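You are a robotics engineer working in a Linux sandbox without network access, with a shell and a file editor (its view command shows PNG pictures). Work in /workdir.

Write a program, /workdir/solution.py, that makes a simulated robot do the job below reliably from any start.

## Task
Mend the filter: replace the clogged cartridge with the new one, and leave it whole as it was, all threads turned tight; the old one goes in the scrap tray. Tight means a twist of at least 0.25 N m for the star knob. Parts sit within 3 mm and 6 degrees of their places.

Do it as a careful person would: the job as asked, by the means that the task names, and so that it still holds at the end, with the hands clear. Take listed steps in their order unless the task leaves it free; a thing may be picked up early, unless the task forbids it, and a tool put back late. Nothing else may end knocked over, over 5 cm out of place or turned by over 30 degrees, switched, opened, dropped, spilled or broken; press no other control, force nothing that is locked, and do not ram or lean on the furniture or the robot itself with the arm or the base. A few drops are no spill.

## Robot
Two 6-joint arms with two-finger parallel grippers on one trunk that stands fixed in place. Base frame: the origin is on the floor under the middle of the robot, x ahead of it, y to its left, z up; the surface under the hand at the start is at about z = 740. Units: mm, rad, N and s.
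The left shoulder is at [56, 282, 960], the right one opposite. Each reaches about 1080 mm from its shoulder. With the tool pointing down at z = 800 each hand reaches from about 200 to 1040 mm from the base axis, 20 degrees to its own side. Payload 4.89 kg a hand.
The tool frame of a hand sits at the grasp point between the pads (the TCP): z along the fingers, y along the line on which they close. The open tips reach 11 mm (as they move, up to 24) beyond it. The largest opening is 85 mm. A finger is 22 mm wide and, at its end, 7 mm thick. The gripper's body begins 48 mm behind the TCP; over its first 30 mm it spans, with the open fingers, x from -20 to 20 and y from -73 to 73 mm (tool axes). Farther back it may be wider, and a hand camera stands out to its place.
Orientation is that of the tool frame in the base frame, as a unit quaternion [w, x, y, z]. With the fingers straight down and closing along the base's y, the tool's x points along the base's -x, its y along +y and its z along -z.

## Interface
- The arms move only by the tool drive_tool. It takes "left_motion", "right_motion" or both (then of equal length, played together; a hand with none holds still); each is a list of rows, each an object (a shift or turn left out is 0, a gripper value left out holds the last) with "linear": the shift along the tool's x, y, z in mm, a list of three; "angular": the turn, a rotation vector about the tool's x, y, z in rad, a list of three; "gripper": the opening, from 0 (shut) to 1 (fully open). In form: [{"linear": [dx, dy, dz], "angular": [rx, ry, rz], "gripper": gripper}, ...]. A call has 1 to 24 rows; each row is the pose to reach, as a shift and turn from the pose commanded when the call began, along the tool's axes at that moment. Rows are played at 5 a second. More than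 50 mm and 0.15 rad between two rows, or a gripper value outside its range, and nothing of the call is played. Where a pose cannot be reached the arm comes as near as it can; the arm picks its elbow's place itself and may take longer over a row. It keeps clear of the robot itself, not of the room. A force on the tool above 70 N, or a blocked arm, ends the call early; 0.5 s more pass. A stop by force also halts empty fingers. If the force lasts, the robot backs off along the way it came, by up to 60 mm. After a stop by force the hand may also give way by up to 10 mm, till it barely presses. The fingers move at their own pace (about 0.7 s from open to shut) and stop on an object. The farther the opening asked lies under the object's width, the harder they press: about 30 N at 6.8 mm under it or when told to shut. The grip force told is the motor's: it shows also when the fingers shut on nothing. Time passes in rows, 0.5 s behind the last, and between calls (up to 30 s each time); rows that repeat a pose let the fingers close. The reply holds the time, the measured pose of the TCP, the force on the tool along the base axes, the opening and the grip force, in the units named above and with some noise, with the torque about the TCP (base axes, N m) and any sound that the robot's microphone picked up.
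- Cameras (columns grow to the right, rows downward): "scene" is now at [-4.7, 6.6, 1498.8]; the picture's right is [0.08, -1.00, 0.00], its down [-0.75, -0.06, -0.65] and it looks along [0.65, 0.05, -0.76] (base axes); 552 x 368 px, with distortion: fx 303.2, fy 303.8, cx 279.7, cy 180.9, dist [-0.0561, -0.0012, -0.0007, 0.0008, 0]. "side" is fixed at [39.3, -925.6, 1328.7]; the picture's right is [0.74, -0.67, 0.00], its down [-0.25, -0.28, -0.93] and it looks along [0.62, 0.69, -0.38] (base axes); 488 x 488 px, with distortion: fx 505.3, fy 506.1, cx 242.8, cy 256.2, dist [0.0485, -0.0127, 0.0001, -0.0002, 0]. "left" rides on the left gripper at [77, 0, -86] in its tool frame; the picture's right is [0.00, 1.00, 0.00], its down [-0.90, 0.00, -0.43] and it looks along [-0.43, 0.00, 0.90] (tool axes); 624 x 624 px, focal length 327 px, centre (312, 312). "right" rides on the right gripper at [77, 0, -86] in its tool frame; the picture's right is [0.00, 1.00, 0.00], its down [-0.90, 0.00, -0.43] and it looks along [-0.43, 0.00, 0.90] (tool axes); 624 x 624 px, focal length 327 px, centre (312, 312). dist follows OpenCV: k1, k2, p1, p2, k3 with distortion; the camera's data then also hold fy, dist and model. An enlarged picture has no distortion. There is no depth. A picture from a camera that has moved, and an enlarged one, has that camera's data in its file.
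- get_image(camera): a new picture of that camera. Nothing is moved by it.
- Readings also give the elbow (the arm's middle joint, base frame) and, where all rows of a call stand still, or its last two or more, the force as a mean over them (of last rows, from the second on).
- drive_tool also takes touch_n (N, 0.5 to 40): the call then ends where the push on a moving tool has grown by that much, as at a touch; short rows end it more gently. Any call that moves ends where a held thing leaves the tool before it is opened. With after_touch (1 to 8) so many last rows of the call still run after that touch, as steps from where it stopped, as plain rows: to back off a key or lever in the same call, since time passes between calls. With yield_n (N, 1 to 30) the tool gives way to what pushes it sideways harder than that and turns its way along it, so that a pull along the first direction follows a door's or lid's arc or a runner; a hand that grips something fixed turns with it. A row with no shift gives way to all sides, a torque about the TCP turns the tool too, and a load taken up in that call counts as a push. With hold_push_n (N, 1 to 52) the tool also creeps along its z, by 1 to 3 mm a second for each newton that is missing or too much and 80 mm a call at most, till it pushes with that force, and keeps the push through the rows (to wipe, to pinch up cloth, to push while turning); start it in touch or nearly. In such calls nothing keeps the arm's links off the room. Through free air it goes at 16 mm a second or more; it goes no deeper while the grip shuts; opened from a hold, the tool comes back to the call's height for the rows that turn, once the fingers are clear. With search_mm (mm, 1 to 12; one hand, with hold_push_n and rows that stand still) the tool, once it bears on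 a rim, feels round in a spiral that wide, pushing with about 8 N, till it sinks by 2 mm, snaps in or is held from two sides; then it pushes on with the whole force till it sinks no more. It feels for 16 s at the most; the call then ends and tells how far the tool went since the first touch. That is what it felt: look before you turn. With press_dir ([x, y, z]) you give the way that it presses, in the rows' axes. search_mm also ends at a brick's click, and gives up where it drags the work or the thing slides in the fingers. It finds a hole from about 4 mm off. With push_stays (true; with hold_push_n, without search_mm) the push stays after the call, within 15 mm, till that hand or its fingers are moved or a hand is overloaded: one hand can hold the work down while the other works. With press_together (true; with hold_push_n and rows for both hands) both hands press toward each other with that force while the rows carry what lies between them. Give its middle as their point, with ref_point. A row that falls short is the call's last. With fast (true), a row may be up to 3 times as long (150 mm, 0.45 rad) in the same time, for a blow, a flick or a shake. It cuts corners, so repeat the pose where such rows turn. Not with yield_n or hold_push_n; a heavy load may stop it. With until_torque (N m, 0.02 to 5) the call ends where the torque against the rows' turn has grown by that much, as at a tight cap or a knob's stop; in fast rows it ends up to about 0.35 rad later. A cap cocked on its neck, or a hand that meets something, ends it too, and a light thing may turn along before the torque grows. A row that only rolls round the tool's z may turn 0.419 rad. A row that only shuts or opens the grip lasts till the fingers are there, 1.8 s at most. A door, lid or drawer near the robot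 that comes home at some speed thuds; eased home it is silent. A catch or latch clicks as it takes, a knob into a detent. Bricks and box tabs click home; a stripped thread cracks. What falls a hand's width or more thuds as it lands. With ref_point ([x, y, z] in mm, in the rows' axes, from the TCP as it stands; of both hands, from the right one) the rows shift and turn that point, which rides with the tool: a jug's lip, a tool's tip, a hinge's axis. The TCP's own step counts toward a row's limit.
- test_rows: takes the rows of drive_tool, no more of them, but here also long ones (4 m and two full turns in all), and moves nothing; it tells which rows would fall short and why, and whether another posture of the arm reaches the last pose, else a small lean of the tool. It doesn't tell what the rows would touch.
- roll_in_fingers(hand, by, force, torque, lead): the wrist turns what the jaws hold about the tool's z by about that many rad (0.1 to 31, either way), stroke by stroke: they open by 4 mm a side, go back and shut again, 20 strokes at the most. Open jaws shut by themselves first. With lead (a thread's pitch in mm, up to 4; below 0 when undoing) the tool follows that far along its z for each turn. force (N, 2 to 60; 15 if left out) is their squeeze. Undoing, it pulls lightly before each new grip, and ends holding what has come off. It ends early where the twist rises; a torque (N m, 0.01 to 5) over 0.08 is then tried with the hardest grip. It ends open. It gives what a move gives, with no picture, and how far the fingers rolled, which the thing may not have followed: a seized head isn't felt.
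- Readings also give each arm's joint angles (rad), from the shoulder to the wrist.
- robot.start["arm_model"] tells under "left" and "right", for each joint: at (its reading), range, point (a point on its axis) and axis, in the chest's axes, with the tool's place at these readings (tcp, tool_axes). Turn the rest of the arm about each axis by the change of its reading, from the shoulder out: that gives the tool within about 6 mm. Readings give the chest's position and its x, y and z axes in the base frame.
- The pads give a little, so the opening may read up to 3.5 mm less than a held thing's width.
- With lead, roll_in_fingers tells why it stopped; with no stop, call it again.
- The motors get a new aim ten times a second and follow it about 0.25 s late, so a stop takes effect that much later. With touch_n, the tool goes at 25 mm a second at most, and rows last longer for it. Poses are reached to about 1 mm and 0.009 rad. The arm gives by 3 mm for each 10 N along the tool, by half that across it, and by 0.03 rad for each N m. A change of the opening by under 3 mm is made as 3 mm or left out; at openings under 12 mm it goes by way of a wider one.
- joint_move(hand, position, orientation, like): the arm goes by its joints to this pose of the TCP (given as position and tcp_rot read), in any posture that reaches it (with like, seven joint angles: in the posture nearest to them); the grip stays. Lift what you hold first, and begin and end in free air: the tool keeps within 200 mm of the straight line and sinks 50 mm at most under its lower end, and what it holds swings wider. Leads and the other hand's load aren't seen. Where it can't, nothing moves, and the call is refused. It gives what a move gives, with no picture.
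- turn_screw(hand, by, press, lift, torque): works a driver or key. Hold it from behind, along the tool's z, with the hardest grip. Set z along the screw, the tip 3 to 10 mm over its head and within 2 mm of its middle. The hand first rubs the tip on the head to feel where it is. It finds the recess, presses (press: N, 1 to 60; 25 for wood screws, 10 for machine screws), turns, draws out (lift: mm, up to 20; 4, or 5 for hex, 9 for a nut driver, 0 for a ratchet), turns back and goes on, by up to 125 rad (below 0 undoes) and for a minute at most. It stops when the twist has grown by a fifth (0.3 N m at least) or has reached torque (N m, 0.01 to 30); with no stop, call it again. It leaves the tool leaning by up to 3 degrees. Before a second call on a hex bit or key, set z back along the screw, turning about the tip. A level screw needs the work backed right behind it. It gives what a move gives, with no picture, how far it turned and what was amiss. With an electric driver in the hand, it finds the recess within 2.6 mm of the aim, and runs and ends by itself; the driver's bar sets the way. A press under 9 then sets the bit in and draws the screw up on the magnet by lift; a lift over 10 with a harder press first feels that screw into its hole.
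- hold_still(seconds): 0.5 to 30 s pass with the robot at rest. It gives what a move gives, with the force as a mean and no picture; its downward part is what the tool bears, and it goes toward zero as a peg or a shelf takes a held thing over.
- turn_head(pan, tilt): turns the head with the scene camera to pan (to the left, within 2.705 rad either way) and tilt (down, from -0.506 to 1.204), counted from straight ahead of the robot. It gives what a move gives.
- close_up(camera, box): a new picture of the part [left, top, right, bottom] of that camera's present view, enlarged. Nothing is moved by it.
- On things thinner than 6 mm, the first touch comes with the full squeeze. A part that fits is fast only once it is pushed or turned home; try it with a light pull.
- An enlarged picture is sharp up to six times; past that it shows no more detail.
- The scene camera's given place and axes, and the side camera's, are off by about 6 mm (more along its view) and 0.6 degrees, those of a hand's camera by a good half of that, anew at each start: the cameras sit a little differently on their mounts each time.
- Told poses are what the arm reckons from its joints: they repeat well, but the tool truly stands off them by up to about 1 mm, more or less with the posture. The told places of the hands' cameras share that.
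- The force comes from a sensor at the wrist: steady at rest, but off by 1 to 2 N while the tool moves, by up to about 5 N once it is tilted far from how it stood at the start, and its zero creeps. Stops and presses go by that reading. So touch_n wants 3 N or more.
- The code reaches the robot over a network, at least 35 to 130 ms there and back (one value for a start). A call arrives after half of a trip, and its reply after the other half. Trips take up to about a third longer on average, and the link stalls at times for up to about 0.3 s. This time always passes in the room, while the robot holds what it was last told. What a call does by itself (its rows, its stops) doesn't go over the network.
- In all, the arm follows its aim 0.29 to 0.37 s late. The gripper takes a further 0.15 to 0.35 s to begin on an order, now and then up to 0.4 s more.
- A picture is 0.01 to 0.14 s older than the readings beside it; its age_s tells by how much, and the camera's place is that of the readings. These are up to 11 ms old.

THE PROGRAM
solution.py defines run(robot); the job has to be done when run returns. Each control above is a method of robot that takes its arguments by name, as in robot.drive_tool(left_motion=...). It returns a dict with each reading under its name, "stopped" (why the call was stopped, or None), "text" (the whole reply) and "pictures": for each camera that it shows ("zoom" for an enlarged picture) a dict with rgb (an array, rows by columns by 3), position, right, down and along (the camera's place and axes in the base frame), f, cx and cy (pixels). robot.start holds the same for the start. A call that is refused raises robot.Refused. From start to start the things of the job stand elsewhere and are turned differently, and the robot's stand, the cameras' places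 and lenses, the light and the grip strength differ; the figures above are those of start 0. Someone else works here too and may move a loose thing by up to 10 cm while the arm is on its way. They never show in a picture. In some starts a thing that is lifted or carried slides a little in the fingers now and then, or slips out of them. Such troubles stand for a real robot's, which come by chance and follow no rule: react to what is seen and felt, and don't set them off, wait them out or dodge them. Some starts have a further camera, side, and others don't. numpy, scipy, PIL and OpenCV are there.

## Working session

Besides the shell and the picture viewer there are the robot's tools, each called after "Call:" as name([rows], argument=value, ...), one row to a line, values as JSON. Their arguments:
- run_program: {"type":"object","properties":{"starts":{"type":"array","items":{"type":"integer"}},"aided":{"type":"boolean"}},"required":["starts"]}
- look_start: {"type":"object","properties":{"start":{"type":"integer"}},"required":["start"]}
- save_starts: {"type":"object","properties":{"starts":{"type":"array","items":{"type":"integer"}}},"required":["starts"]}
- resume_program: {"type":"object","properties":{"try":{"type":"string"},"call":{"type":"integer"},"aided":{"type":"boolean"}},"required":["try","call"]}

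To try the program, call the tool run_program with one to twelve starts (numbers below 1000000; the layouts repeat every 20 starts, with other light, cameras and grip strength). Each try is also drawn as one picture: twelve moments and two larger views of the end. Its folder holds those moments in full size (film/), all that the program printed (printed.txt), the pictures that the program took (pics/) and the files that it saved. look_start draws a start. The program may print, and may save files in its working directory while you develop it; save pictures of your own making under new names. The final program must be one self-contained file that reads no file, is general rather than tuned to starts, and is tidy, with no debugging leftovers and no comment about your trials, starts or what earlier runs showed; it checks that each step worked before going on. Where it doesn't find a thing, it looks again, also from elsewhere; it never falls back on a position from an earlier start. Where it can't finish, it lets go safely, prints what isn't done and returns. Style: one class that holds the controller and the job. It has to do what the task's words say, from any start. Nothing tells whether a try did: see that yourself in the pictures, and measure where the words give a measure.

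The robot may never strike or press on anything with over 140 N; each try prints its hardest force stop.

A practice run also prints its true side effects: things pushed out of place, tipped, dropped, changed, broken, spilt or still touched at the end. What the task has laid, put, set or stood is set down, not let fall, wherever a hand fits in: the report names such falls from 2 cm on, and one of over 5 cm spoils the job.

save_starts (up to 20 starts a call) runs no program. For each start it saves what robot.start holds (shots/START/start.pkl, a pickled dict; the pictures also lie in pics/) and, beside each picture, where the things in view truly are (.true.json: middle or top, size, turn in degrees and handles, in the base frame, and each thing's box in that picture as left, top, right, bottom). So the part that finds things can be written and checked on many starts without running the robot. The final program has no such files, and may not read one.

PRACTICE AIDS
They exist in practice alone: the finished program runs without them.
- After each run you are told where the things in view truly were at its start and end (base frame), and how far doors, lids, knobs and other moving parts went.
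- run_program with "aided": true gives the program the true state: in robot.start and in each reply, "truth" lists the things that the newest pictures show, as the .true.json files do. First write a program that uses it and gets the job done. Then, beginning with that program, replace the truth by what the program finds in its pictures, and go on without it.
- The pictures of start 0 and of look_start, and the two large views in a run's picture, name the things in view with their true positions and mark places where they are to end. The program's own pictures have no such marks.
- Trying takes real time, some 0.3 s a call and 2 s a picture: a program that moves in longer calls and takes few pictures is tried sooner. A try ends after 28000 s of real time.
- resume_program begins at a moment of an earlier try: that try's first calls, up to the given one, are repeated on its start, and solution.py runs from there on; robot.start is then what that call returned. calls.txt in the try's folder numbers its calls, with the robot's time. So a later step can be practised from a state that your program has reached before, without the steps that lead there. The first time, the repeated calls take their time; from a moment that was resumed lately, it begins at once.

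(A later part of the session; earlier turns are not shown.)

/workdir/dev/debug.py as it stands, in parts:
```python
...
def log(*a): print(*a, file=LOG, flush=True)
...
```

Call:
run_program(starts=[18,0,1,3,4,5,6,7,8,10,11,12], aided=true)

```text
start 18: the program ran to its end; ended at 844 s after 269 calls; force stops 0; side effects: none; picture: runs/022_start18/film.png
truly, at the start (base frame, mm): new cartridge middle [675.0, -187.0, 769.0], turned 149.0 degrees; filter bowl middle [690.0, -100.0, 837.0], turned -90.0 degrees; sealing collar middle [690.0, -100.0, 894.0], turned -90.0 degrees; star knob middle [690.0, -100.0, 911.0], turned -90.0 degrees; scrap top [720.0, 180.0, 744.0], turned -90.0 degrees
truly, at the end (base frame, mm): new cartridge middle [690.0, -100.0, 813.0], turned 134.0 degrees; filter bowl middle [690.0, -100.0, 837.0], turned -89.0 degrees; sealing collar middle [690.0, -100.0, 894.0], turned -89.0 degrees; star knob middle [690.0, -100.0, 911.0], turned 38.0 degrees; clogged cartridge middle [724.0, 181.0, 773.0], turned -71.0 degrees; scrap top [720.0, 180.0, 744.0], turned -90.0 degrees
The filter is mended.

start 0: the program ran to its end; ended at 2049 s after 834 calls; force stops 0; side effects: none; picture: runs/022_start0/film.png
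truly, at the start (base frame, mm): new cartridge middle [509.0, -194.0, 769.0], turned -63.0 degrees; filter bowl middle [690.0, -50.0, 837.0], turned -90.0 degrees; sealing collar middle [690.0, -50.0, 894.0], turned -90.0 degrees; star knob middle [690.0, -50.0, 911.0], turned -90.0 degrees; scrap top [720.0, 230.0, 744.0], turned -90.0 degrees; scrap tray middle [720.0, 230.0, 755.0], turned -90.0 degrees
truly, at the end (base frame, mm): new cartridge middle [509.0, -194.0, 769.0], turned -63.0 degrees; swarf magnet middle [530.0, 184.0, 746.0], turned -75.0 degrees; spacer sleeve middle [611.0, -183.0, 749.0], turned -101.0 degrees; filter bowl middle [451.0, 24.0, 793.0], turned -95.0 degrees; sealing collar middle [563.0, 71.0, 744.0], turned -85.0 degrees; star knob middle [549.0, -55.0, 753.0], turned -24.0 degrees; clogged cartridge middle [721.0, 230.0, 773.0], turned -68.0 degrees; scrap top [720.0, 230.0, 744.0], turned -90.0 degrees
Stopped: the scrap tray cannot be found. Not done: put the clogged cartridge in the scrap tray; fit the new cartridge; fit the swarf magnet; fit the spacer sleeve; fit the filter bowl; fit the sealing collar; fit the star knob.

start 1: the program ran to its end; ended at 1900 s after 768 calls; force stops 0; side effects: none; picture: runs/022_start1/film.png
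truly, at the start (base frame, mm): new cartridge middle [704.0, -72.0, 769.0], turned 140.0 degrees; filter bowl middle [790.0, 50.0, 837.0], turned -90.0 degrees; sealing collar middle [790.0, 50.0, 894.0], turned -90.0 degrees; star knob middle [790.0, 50.0, 911.0], turned -90.0 degrees; scrap top [820.0, 330.0, 744.0], turned -90.0 degrees
truly, at the end (base frame, mm): new cartridge middle [704.0, -72.0, 769.0], turned 140.0 degrees; swarf magnet middle [678.0, -199.0, 746.0], turned -111.0 degrees; spacer sleeve middle [565.0, 137.0, 749.0], turned -90.0 degrees; filter bowl middle [565.0, -55.0, 793.0], turned -106.0 degrees; sealing collar middle [677.0, 186.0, 744.0], turned -82.0 degrees; star knob middle [646.0, 56.0, 753.0], turned -13.0 degrees; clogged cartridge middle [819.0, 330.0, 773.0], turned -70.0 degrees; scrap top [820.0, 330.0, 744.0], turned -90.0 degrees
Stopped: the scrap tray cannot be found. Not done: put the clogged cartridge in the scrap tray; fit the new cartridge; fit the swarf magnet; fit the spacer sleeve; fit the filter bowl; fit the sealing collar; fit the star knob.

start 3: the program did not end by itself; ended at 1609 s after 631 calls; force stops 0; side effects: none; picture: runs/022_start3/film.png
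truly, at the start (base frame, mm): new cartridge middle [551.0, 43.0, 769.0], turned 83.0 degrees; filter bowl middle [740.0, 50.0, 837.0], turned -90.0 degrees; sealing collar middle [740.0, 50.0, 894.0], turned -90.0 degrees; star knob middle [740.0, 50.0, 911.0], turned -90.0 degrees; scrap top [770.0, 330.0, 744.0], turned -90.0 degrees; scrap tray middle [770.0, 330.0, 755.0], turned -90.0 degrees
truly, at the end (base frame, mm): new cartridge middle [551.0, 43.0, 769.0], turned 83.0 degrees; swarf magnet middle [485.0, 151.0, 746.0], turned -89.0 degrees; spacer sleeve middle [628.0, 87.0, 749.0], turned -91.0 degrees; filter bowl middle [723.0, -137.0, 793.0], turned -103.0 degrees; sealing collar middle [613.0, 167.0, 744.0], turned -83.0 degrees; star knob middle [612.0, -71.0, 753.0], turned -3.0 degrees; clogged cartridge middle [771.0, 330.0, 773.0], turned -68.0 degrees; scrap top [770.0, 330.0, 744.0], turned -90.0 degrees

start 4: the program ran to its end; ended at 1996 s after 806 calls; force stops 0; side effects: none; picture: runs/022_start4/film.png
truly, at the start (base frame, mm): new cartridge middle [527.0, -139.0, 769.0], turned 143.0 degrees; filter bowl middle [640.0, 0.0, 837.0], turned -90.0 degrees; sealing collar middle [640.0, 0.0, 894.0], turned -90.0 degrees; star knob middle [640.0, 0.0, 911.0], turned -90.0 degrees; scrap top [670.0, 280.0, 744.0], turned -90.0 degrees; scrap tray middle [670.0, 280.0, 755.0], turned -90.0 degrees; leaflet middle [802.0, -367.0, 873.0], turned -99.0 degrees
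truly, at the end (base frame, mm): new cartridge middle [527.0, -139.0, 769.0], turned 143.0 degrees; swarf magnet middle [789.0, -7.0, 746.0], turned -87.0 degrees; spacer sleeve middle [516.0, 232.0, 749.0], turned -72.0 degrees; filter bowl middle [517.0, -281.0, 793.0], turned -108.0 degrees; sealing collar middle [518.0, 121.0, 744.0], turned -84.0 degrees; star knob middle [485.0, -8.0, 753.0], turned -24.0 degrees; clogged cartridge middle [671.0, 279.0, 773.0], turned -89.0 degrees; scrap top [670.0, 280.0, 744.0], turned -90.0 degrees
Stopped: the scrap tray cannot be found. Not done: put the clogged cartridge in the scrap tray; fit the new cartridge; fit the swarf magnet; fit the spacer sleeve; fit the filter bowl; fit the sealing collar; fit the star knob.

start 5: the program ran to its end; ended at 1777 s after 710 calls; force stops 0; side effects: none; picture: runs/022_start5/film.png
truly, at the start (base frame, mm): new cartridge middle [805.0, -36.0, 769.0], turned -149.0 degrees; filter bowl middle [790.0, -150.0, 837.0], turned -90.0 degrees; sealing collar middle [790.0, -150.0, 894.0], turned -90.0 degrees; star knob middle [790.0, -150.0, 911.0], turned -90.0 degrees; scrap top [820.0, 130.0, 744.0], turned -90.0 degrees
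truly, at the end (base frame, mm): new cartridge middle [805.0, -36.0, 769.0], turned -149.0 degrees; swarf magnet middle [790.0, -150.0, 848.0], turned -90.0 degrees; spacer sleeve middle [644.0, -207.0, 751.0], turned -76.0 degrees; filter bowl middle [660.0, -8.0, 793.0], turned -77.0 degrees; sealing collar middle [677.0, -279.0, 744.0], turned -100.0 degrees; star knob middle [645.0, -150.0, 753.0], turned -20.0 degrees; clogged cartridge middle [790.0, -150.0, 813.0], turned -90.0 degrees; scrap top [820.0, 130.0, 744.0], turned -90.0 degrees
Stopped: the spacer sleeve cannot be found. Not done: take off the spacer sleeve; take off the swarf magnet; put the clogged cartridge in the scrap tray; fit the new cartridge; fit the swarf magnet; fit the spacer sleeve; fit the filter bowl; fit the sealing collar; fit the star knob.

start 6: the program ran to its end; ended at 838 s after 263 calls; force stops 0; side effects: none; picture: runs/022_start6/film.png
truly, at the start (base frame, mm): new cartridge middle [715.0, -296.0, 769.0], turned -88.0 degrees; filter bowl middle [690.0, -100.0, 837.0], turned -90.0 degrees; sealing collar middle [690.0, -100.0, 894.0], turned -90.0 degrees; star knob middle [690.0, -100.0, 911.0], turned -90.0 degrees; scrap top [720.0, 180.0, 744.0], turned -90.0 degrees
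truly, at the end (base frame, mm): new cartridge middle [691.0, -100.0, 813.0], turned -86.0 degrees; filter bowl middle [690.0, -100.0, 837.0], turned -89.0 degrees; sealing collar middle [690.0, -100.0, 894.0], turned -89.0 degrees; star knob middle [690.0, -100.0, 911.0], turned 57.0 degrees; clogged cartridge middle [723.0, 181.0, 773.0], turned -72.0 degrees; scrap top [720.0, 180.0, 744.0], turned -90.0 degrees
The filter is mended.

start 7: the program ran to its end; ended at 860 s after 273 calls; force stops 0; side effects: none; picture: runs/022_start7/film.png
truly, at the start (base frame, mm): new cartridge middle [549.0, -330.0, 769.0], turned -154.0 degrees; filter bowl middle [640.0, -100.0, 837.0], turned -90.0 degrees; sealing collar middle [640.0, -100.0, 894.0], turned -90.0 degrees; star knob middle [640.0, -100.0, 911.0], turned -90.0 degrees; scrap top [670.0, 180.0, 744.0], turned -90.0 degrees; leaflet middle [827.0, -415.0, 873.0], turned -107.0 degrees
truly, at the end (base frame, mm): new cartridge middle [641.0, -100.0, 813.0], turned -125.0 degrees; filter bowl middle [639.0, -100.0, 837.0], turned -89.0 degrees; sealing collar middle [640.0, -100.0, 894.0], turned -88.0 degrees; star knob middle [640.0, -100.0, 911.0], turned 37.0 degrees; clogged cartridge middle [671.0, 179.0, 773.0], turned -71.0 degrees; scrap top [670.0, 180.0, 744.0], turned -90.0 degrees
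The filter is mended.

start 8: the program ran to its end; ended at 974 s after 323 calls; force stops 0; side effects: none; picture: runs/022_start8/film.png
truly, at the start (base frame, mm): new cartridge middle [643.0, -306.0, 769.0], turned -25.0 degrees; filter bowl middle [690.0, -50.0, 837.0], turned -90.0 degrees; sealing collar middle [690.0, -50.0, 894.0], turned -90.0 degrees; star knob middle [690.0, -50.0, 911.0], turned -90.0 degrees; scrap top [720.0, 230.0, 744.0], turned -90.0 degrees
truly, at the end (base frame, mm): new cartridge middle [690.0, -50.0, 813.0], turned 19.0 degrees; filter bowl middle [690.0, -50.0, 837.0], turned -87.0 degrees; sealing collar middle [690.0, -50.0, 894.0], turned -86.0 degrees; star knob middle [690.0, -50.0, 911.0], turned 46.0 degrees; clogged cartridge middle [722.0, 232.0, 773.0], turned -73.0 degrees; scrap top [720.0, 230.0, 744.0], turned -90.0 degrees
The filter is mended.

start 10: the program ran to its end; ended at 820 s after 261 calls; force stops 0; side effects: none; picture: runs/022_start10/film.png
truly, at the start (base frame, mm): new cartridge middle [547.0, -54.0, 769.0], turned -105.0 degrees; filter bowl middle [640.0, 50.0, 837.0], turned -90.0 degrees; sealing collar middle [640.0, 50.0, 894.0], turned -90.0 degrees; star knob middle [640.0, 50.0, 911.0], turned -90.0 degrees; scrap top [670.0, 330.0, 744.0], turned -90.0 degrees; leaflet middle [816.0, -251.0, 873.0], turned -75.0 degrees; scrap tray middle [670.0, 330.0, 755.0], turned -90.0 degrees
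truly, at the end (base frame, mm): new cartridge middle [640.0, 49.0, 813.0], turned -94.0 degrees; filter bowl middle [640.0, 50.0, 837.0], turned -90.0 degrees; sealing collar middle [640.0, 50.0, 894.0], turned -91.0 degrees; star knob middle [640.0, 50.0, 911.0], turned 62.0 degrees; clogged cartridge middle [672.0, 329.0, 773.0], turned -88.0 degrees; scrap top [670.0, 330.0, 744.0], turned -90.0 degrees
The filter is mended.

start 11: the program ran to its end; ended at 889 s after 288 calls; force stops 0; side effects: none; picture: runs/022_start11/film.png
truly, at the start (base frame, mm): new cartridge middle [558.0, -253.0, 769.0], turned -132.0 degrees; filter bowl middle [690.0, 0.0, 837.0], turned -90.0 degrees; sealing collar middle [690.0, 0.0, 894.0], turned -90.0 degrees; star knob middle [690.0, 0.0, 911.0], turned -90.0 degrees; scrap top [720.0, 280.0, 744.0], turned -90.0 degrees; leaflet middle [835.0, -368.0, 873.0], turned -94.0 degrees
truly, at the end (base frame, mm): new cartridge middle [690.0, -1.0, 813.0], turned -126.0 degrees; filter bowl middle [691.0, 0.0, 837.0], turned -82.0 degrees; sealing collar middle [691.0, 0.0, 894.0], turned -91.0 degrees; star knob middle [690.0, 0.0, 911.0], turned 56.0 degrees; clogged cartridge middle [720.0, 281.0, 773.0], turned -90.0 degrees; scrap top [720.0, 280.0, 744.0], turned -90.0 degrees
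The filter is mended.

start 12: the program ran to its end; ended at 2121 s after 838 calls; force stops 0; side effects: none; picture: runs/022_start12/film.png
truly, at the start (base frame, mm): new cartridge middle [467.0, -34.0, 769.0], turned -175.0 degrees; filter bowl middle [640.0, 50.0, 837.0], turned -90.0 degrees; sealing collar middle [640.0, 50.0, 894.0], turned -90.0 degrees; star knob middle [640.0, 50.0, 911.0], turned -90.0 degrees; scrap top [670.0, 330.0, 744.0], turned -90.0 degrees; leaflet middle [753.0, -273.0, 873.0], turned -86.0 degrees; scrap tray middle [670.0, 330.0, 755.0], turned -90.0 degrees
truly, at the end (base frame, mm): new cartridge middle [467.0, -34.0, 769.0], turned -175.0 degrees; swarf magnet middle [790.0, 87.0, 746.0], turned -84.0 degrees; spacer sleeve middle [534.0, 22.0, 749.0], turned -73.0 degrees; filter bowl middle [485.0, -170.0, 793.0], turned -112.0 degrees; sealing collar middle [517.0, 215.0, 744.0], turned -78.0 degrees; star knob middle [484.0, 103.0, 753.0], turned -17.0 degrees; clogged cartridge middle [670.0, 331.0, 773.0], turned -87.0 degrees; scrap top [670.0, 330.0, 744.0], turned -90.0 degrees
Stopped: the scrap tray cannot be found. Not done: put the clogged cartridge in the scrap tray; fit the new cartridge; fit the swarf magnet; fit the spacer sleeve; fit the filter bowl; fit the sealing collar; fit the star knob.
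```

```bash
cd /workdir; cat > dev/sum.sh <<'E'
#!/bin/bash
# sum.sh runprefix
for d in /workdir/runs/$1_start*; do echo "== ${d##*_} $(tail -1 $d/log.txt)"; sed 's/np.float64//g; s/array//g; s/  */ /g' $d/log.txt | grep -E 'FAIL|SHORT|NONE|feel|Error|search_mm' | cut -c1-${2:-170} | head -${3:-12}; done
E
chmod +x dev/sum.sh; dev/sum.sh 022
```

```text
== start0 END t 2049.2 calls 834 cpu 220
 fit scrap tray 1 NONE edges 0.47 fill 0.61 [721.53 230.95 757.3 ] lean 0.024 err [1.53 0.95 2.3 ] tilt 0 n 146 cpu 0.0
 fit scrap tray 3 NONE edges 0.33 fill 0.64 [721.63 252.26 757.13] lean 0.026 err [ 1.63 22.26 2.13] tilt 0 n 156 cpu 0.5
 fit scrap tray 3 NONE edges 0.35 fill 0.61 [721.12 206.28 757.36] lean 0.005 err [ 1.12 -23.72 2.36] tilt 0 n 163 cpu 0.6
 fit scrap tray 3 NONE edges 0.17 fill 0.11 [725.71 -51.91 756.46] lean 0.006 err [ 5.71 -281.91 1.46] tilt 0 n 174 cpu 0.6
 fit scrap tray 3 NONE edges 0.35 fill 0.55 [739.36 245.26 756.55] lean 0.012 err [19.36 15.26 1.55] tilt 0 n 181 cpu 0.5
 fit scrap tray 3 NONE edges 0.27 fill 0.60 [724.06 208.23 755.71] lean 0.031 err [ 4.06 -21.77 0.71] tilt 0 n 188 cpu 0.4
 fit scrap tray 3 NONE edges 0.34 fill 0.63 [721.27 206.94 757.13] lean 0.008 err [ 1.27 -23.06 2.13] tilt 0 n 214 cpu 0.6
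 fit scrap tray 3 NONE edges 0.34 fill 0.65 [738.48 245.48 756.6 ] lean 0.012 err [18.48 15.48 1.6 ] tilt 0 n 221 cpu 0.5
 fit scrap tray 3 NONE edges 0.31 fill 0.55 [706.22 214.78 757.49] lean 0.013 err [-13.78 -15.22 2.49] tilt 0 n 228 cpu 0.5
 fit scrap tray 3 NONE edges 0.31 fill 0.58 [706.67 244.75 756.51] lean 0.015 err [-13.33 14.75 1.51] tilt 0 n 235 cpu 0.5
 fit scrap tray 3 NONE edges 0.36 fill 0.62 [722.92 245.42 755.77] lean 0.029 err [ 2.92 15.42 0.77] tilt 0 n 242 cpu 0.5
 FAIL find the scrap tray cannot be found n 242
== start1 END t 1899.9 calls 768 cpu 202
 fit scrap tray 1 NONE edges 0.47 fill 0.40 [820.51 329.04 756.46] lean 0.020 err [ 0.51 -0.96 1.46] tilt 0 n 150 cpu 0.0
 fit scrap tray 3 NONE edges 0.34 fill 0.57 [819.6 353.32 755.44] lean 0.010 err [-0.4 23.32 0.44] tilt 0 n 160 cpu 0.5
 fit scrap tray 3 NONE edges 0.35 fill 0.47 [819.43 299.66 756.2 ] lean 0.004 err [ -0.57 -30.34 1.2 ] tilt 0 n 167 cpu 0.5
 fit scrap tray 3 NONE edges 0.16 fill 0.07 [756.42 53.62 755.11] lean 0.004 err [ -63.58 -276.38 0.11] tilt 0 n 178 cpu 0.6
 fit scrap tray 3 NONE edges 0.30 fill 0.52 [835.75 343.51 754.78] lean 0.007 err [15.75 13.51 -0.22] tilt 0 n 185 cpu 0.5
 fit scrap tray 3 NONE edges 0.39 fill 0.58 [819.24 309.07 755.28] lean 0.013 err [ -0.76 -20.93 0.28] tilt 0 n 192 cpu 0.5
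 fit scrap tray 3 NONE edges 0.36 fill 0.60 [819.53 348.25 755.77] lean 0.005 err [-0.47 18.25 0.77] tilt 0 n 218 cpu 0.7
 fit scrap tray 3 NONE edges 0.35 fill 0.62 [834.76 314.21 758.02] lean 0.040 err [ 14.76 -15.79 3.02] tilt 0 n 225 cpu 0.5
 fit scrap tray 3 NONE edges 0.27 fill 0.50 [819.65 304.08 756.43] lean 0.036 err [ -0.35 -25.92 1.43] tilt 0 n 232 cpu 0.5
 fit scrap tray 3 NONE edges 0.28 fill 0.55 [837.21 344.09 756.6 ] lean 0.035 err [17.21 14.09 1.6 ] tilt 0 n 239 cpu 0.6
 FAIL find the scrap tray cannot be found n 239
 fit scrap tray 3 NONE edges 0.33 fill 0.66 [834.74 343.96 755.91] lean 0.028 err [14.74 13.96 0.91] tilt 0 n 248 cpu 0.5
== start10 END t 820.1 calls 261 cpu 31
== start11 END t 889.2 calls 288 cpu 37
 FAIL bring the filter bowl slipped out of the jaws n 95
== start12 END t 2120.7 calls 838 cpu 228
 FAIL bring the filter bowl slipped out of the jaws n 94
 fit scrap tray 1 NONE edges 0.47 fill 0.40 [670.25 331.83 755.88] lean 0.016 err [0.25 1.83 0.88] tilt 0 n 164 cpu 0.1
 fit scrap tray 3 NONE edges 0.36 fill 0.54 [669.02 304.85 756.5 ] lean 0.012 err [ -0.98 -25.15 1.5 ] tilt 0 n 174 cpu 0.6
 fit scrap tray 3 NONE edges 0.36 fill 0.56 [686.41 316.48 755.77] lean 0.015 err [ 16.41 -13.52 0.77] tilt 0 n 181 cpu 0.6
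 fit scrap tray 3 NONE edges 0.20 fill 0.08 [673.39 52.3 756.31] lean 0.009 err [ 3.39 -277.7 1.31] tilt 0 n 192 cpu 0.6
 fit scrap tray 3 NONE edges 0.41 fill 0.58 [669.05 308.76 757.01] lean 0.005 err [ -0.95 -21.24 2.01] tilt 0 n 199 cpu 0.6
 fit scrap tray 3 NONE edges 0.29 fill 0.41 [686.8 316.67 757.04] lean 0.025 err [ 16.8 -13.33 2.04] tilt 0 n 206 cpu 0.6
 fit scrap tray 3 NONE edges 0.40 fill 0.55 [669. 305.31 757.04] lean 0.006 err [ -1. -24.69 2.04] tilt 0 n 232 cpu 0.5
 fit scrap tray 3 NONE edges 0.37 fill 0.56 [668.96 360.71 756.82] lean 0.003 err [-1.04 30.71 1.82] tilt 0 n 239 cpu 0.7
 fit scrap tray 3 NONE edges 0.40 fill 0.55 [669.92 366.69 755.5 ] lean 0.009 err [-0.08 36.69 0.5 ] tilt 0 n 246 cpu 0.5
 fit scrap tray 3 NONE edges 0.38 fill 0.60 [684.48 316.13 755.37] lean 0.002 err [ 14.48 -13.87 0.37] tilt 0 n 253 cpu 0.6
 fit scrap tray 3 NONE edges 0.34 fill 0.51 [670.48 353.91 756.08] lean 0.031 err [ 0.48 23.91 1.08] tilt 0 n 260 cpu 0.5
== start18 END t 844.3 calls 269 cpu 30
== start3     fit scrap tray 3 NONE edges 0.33 fill 0.44 [769.31 350.72 756.51] lean 0.030 err [-0.69 20.72  1.51] tilt 0 n 628 cpu 0.6
 fit scrap tray 1 NONE edges 0.51 fill 0.46 [769.13 331.21 756.56] lean 0.007 err [-0.87 1.21 1.56] tilt 0 n 146 cpu 0.0
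 fit scrap tray 3 NONE edges 0.40 fill 0.58 [769.69 352.86 755.96] lean 0.006 err [-0.31 22.86 0.96] tilt 0 n 156 cpu 0.5
 fit scrap tray 3 NONE edges 0.31 fill 0.51 [769.82 305.86 755.89] lean 0.012 err [ -0.18 -24.14 0.89] tilt 0 n 163 cpu 0.6
 fit scrap tray 3 NONE edges 0.16 fill 0.09 [774.34 49.42 755.37] lean 0.002 err [ 4.34 -280.58 0.37] tilt 0 n 174 cpu 0.6
 fit scrap tray 3 NONE edges 0.33 fill 0.58 [769.65 308.62 756.67] lean 0.005 err [ -0.35 -21.38 1.67] tilt 0 n 181 cpu 0.6
 fit scrap tray 3 NONE edges 0.32 fill 0.45 [769.36 350.48 756.5 ] lean 0.030 err [-0.64 20.48 1.5 ] tilt 0 n 188 cpu 0.6
 fit scrap tray 3 NONE edges 0.34 fill 0.73 [782.02 331.16 756.11] lean 0.007 err [12.02 1.16 1.11] tilt 0 n 214 cpu 0.6
 fit scrap tray 3 NONE edges 0.34 fill 0.54 [769.69 357.48 755.74] lean 0.004 err [-0.31 27.48 0.74] tilt 0 n 221 cpu 0.4
 fit scrap tray 3 NONE edges 0.24 fill 0.48 [751.02 331.51 755.67] lean 0.005 err [-18.98 1.51 0.67] tilt 0 n 228 cpu 0.4
 fit scrap tray 3 NONE edges 0.29 fill 0.52 [769.63 355.83 756.41] lean 0.026 err [-0.37 25.83 1.41] tilt 0 n 235 cpu 0.5
 FAIL find the scrap tray cannot be found n 235
 fit scrap tray 3 NONE edges 0.33 fill 0.55 [755.32 315.55 755.12] lean 0.006 err [-14.68 -14.45 0.12] tilt 0 n 244 cpu 0.6
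== start4 END t 1995.8 calls 806 cpu 212
 fit scrap tray 1 NONE edges 0.54 fill 0.62 [670.06 280.45 755.59] lean 0.017 err [0.06 0.45 0.59] tilt 0 n 146 cpu 0.0
 fit scrap tray 3 NONE edges 0.33 fill 0.62 [653.72 294.33 756.68] lean 0.020 err [-16.28 14.33 1.68] tilt 0 n 156 cpu 0.4
 fit scrap tray 3 NONE edges 0.36 fill 0.54 [668.57 248.33 755.51] lean 0.005 err [ -1.43 -31.67 0.51] tilt 0 n 163 cpu 0.5
 fit scrap tray 3 NONE edges 0.20 fill 0.10 [673.61 -4.26 755.34] lean 0.006 err [ 3.61 -284.26 0.34] tilt 0 n 174 cpu 0.6
 fit scrap tray 3 NONE edges 0.32 fill 0.64 [668.4 252.59 756.59] lean 0.010 err [ -1.6 -27.41 1.59] tilt 0 n 181 cpu 0.5
 fit scrap tray 3 NONE edges 0.31 fill 0.56 [686.43 264.16 755.01] lean 0.002 err [ 16.43 -15.84 0.01] tilt 0 n 188 cpu 0.6
 fit scrap tray 3 NONE edges 0.31 fill 0.63 [668.45 312.82 755.9 ] lean 0.003 err [-1.55 32.82 0.9 ] tilt 0 n 214 cpu 0.5
 fit scrap tray 3 NONE edges 0.33 fill 0.60 [668.67 242.72 756.59] lean 0.036 err [ -1.33 -37.28 1.59] tilt 0 n 221 cpu 0.6
 fit scrap tray 3 NONE edges 0.32 fill 0.58 [668.33 313.67 756.01] lean 0.006 err [-1.67 33.67 1.01] tilt 0 n 228 cpu 0.6
 fit scrap tray 3 NONE edges 0.33 fill 0.66 [686.15 264.04 755.93] lean 0.017 err [ 16.15 -15.96 0.93] tilt 0 n 235 cpu 0.5
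 fit scrap tray 3 NONE edges 0.34 fill 0.65 [653.72 295.29 755.82] lean 0.013 err [-16.28 15.29 0.82] tilt 0 n 242 cpu 0.6
 FAIL find the scrap tray cannot be found n 242
== start5 END t 1776.6 calls 710 cpu 201
 FAIL set_down the spacer sleeve slipped out of the jaws n 114
 fit spacer sleeve 3 NONE edges 0.28 fill 1.00 [ 644.92 -208.28 751.97] lean 0.499 err [ 0.92 -1.28 0.97] tilt 90 n 124 cpu 0.8
 fit spacer sleeve 3 NONE edges 0.21 fill 0.99 [ 944.69 -557.78 751.05] lean 0.698 err [ 300.69 -350.78 0.05] tilt 90 n 130 cpu 0.6
 fit spacer sleeve 3 NONE edges 0.27 fill 0.86 [ 760.25 -202.82 746.28] lean 0.421 err [116.25 4.18 -4.72] tilt 90 n 141 cpu 0.6
 fit spacer sleeve 3 NONE edges 0.12 fill 0.66 [857.56 80.69 930.09] lean 1.620 err [213.56 287.69 179.09] tilt 90 n 151 cpu 0.8
 fit spacer sleeve 2 NONE edges 0.18 fill 1.00 [ 350.36 -536.62 740.11] lean 1.748 err [-293.64 -329.62 -10.89] tilt 90 n 157 cpu 0.5
 fit spacer sleeve 3 NONE edges 0.26 fill 0.98 [ 646.4 -207.57 752.58] lean 0.533 err [ 2.4 -0.57 1.58] tilt 90 n 183 cpu 0.7
 fit spacer sleeve 3 NONE edges 0.21 fill 0.96 [ 930.78 -362.31 748.01] lean 0.130 err [ 286.78 -155.31 -2.99] tilt 90 n 192 cpu 0.9
 fit spacer sleeve 3 NONE edges 0.32 fill 0.82 [ 820.01 -205.6 752. ] lean 1.591 err [176.01 1.4 1. ] tilt 90 n 198 cpu 0.9
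 fit spacer sleeve 3 NONE edges 0.25 fill 0.91 [ 855.83 -801.9 753.93] lean 1.533 err [ 211.83 -594.9 2.93] tilt 90 n 204 cpu 1.1
 fit spacer sleeve 2 NONE edges 0.21 fill 1.00 [1103.81 -785.74 749.08] lean 3.068 err [ 459.81 -578.74 -1.92] tilt 90 n 208 cpu 0.5
 fit spacer sleeve 2 NONE edges 0.15 fill 0.99 [1176.73 -107.1 756.37] lean 0.865 err [532.73 99.9 5.37] tilt 90 n 212 cpu 0.5
== start6 END t 838.2 calls 263 cpu 31
== start7 END t 859.8 calls 273 cpu 35
 fit spacer sleeve 1 NONE edges 0.07 fill 0.00 [ 631.61 -247.41 750.73] lean 0.000 err [ 3.61 -1.41 1.73] tilt 0 n 186 cpu 0.1
== start8 END t 973.5 calls 323 cpu 47
 FAIL put_on_rod the new cartridge slipped out of the jaws n 157
 fit new cartridge 1 NONE edges 0.23 fill 0.98 [687.53 -51.29 955.24] lean 0.015 err [10.53 2.71 17.24] tilt 32 n 176 cpu 0.1
 FAIL put_on_rod the new cartridge has shifted in the jaws n 177
 FAIL put_on_rod the swarf magnet slipped out of the jaws n 211
```

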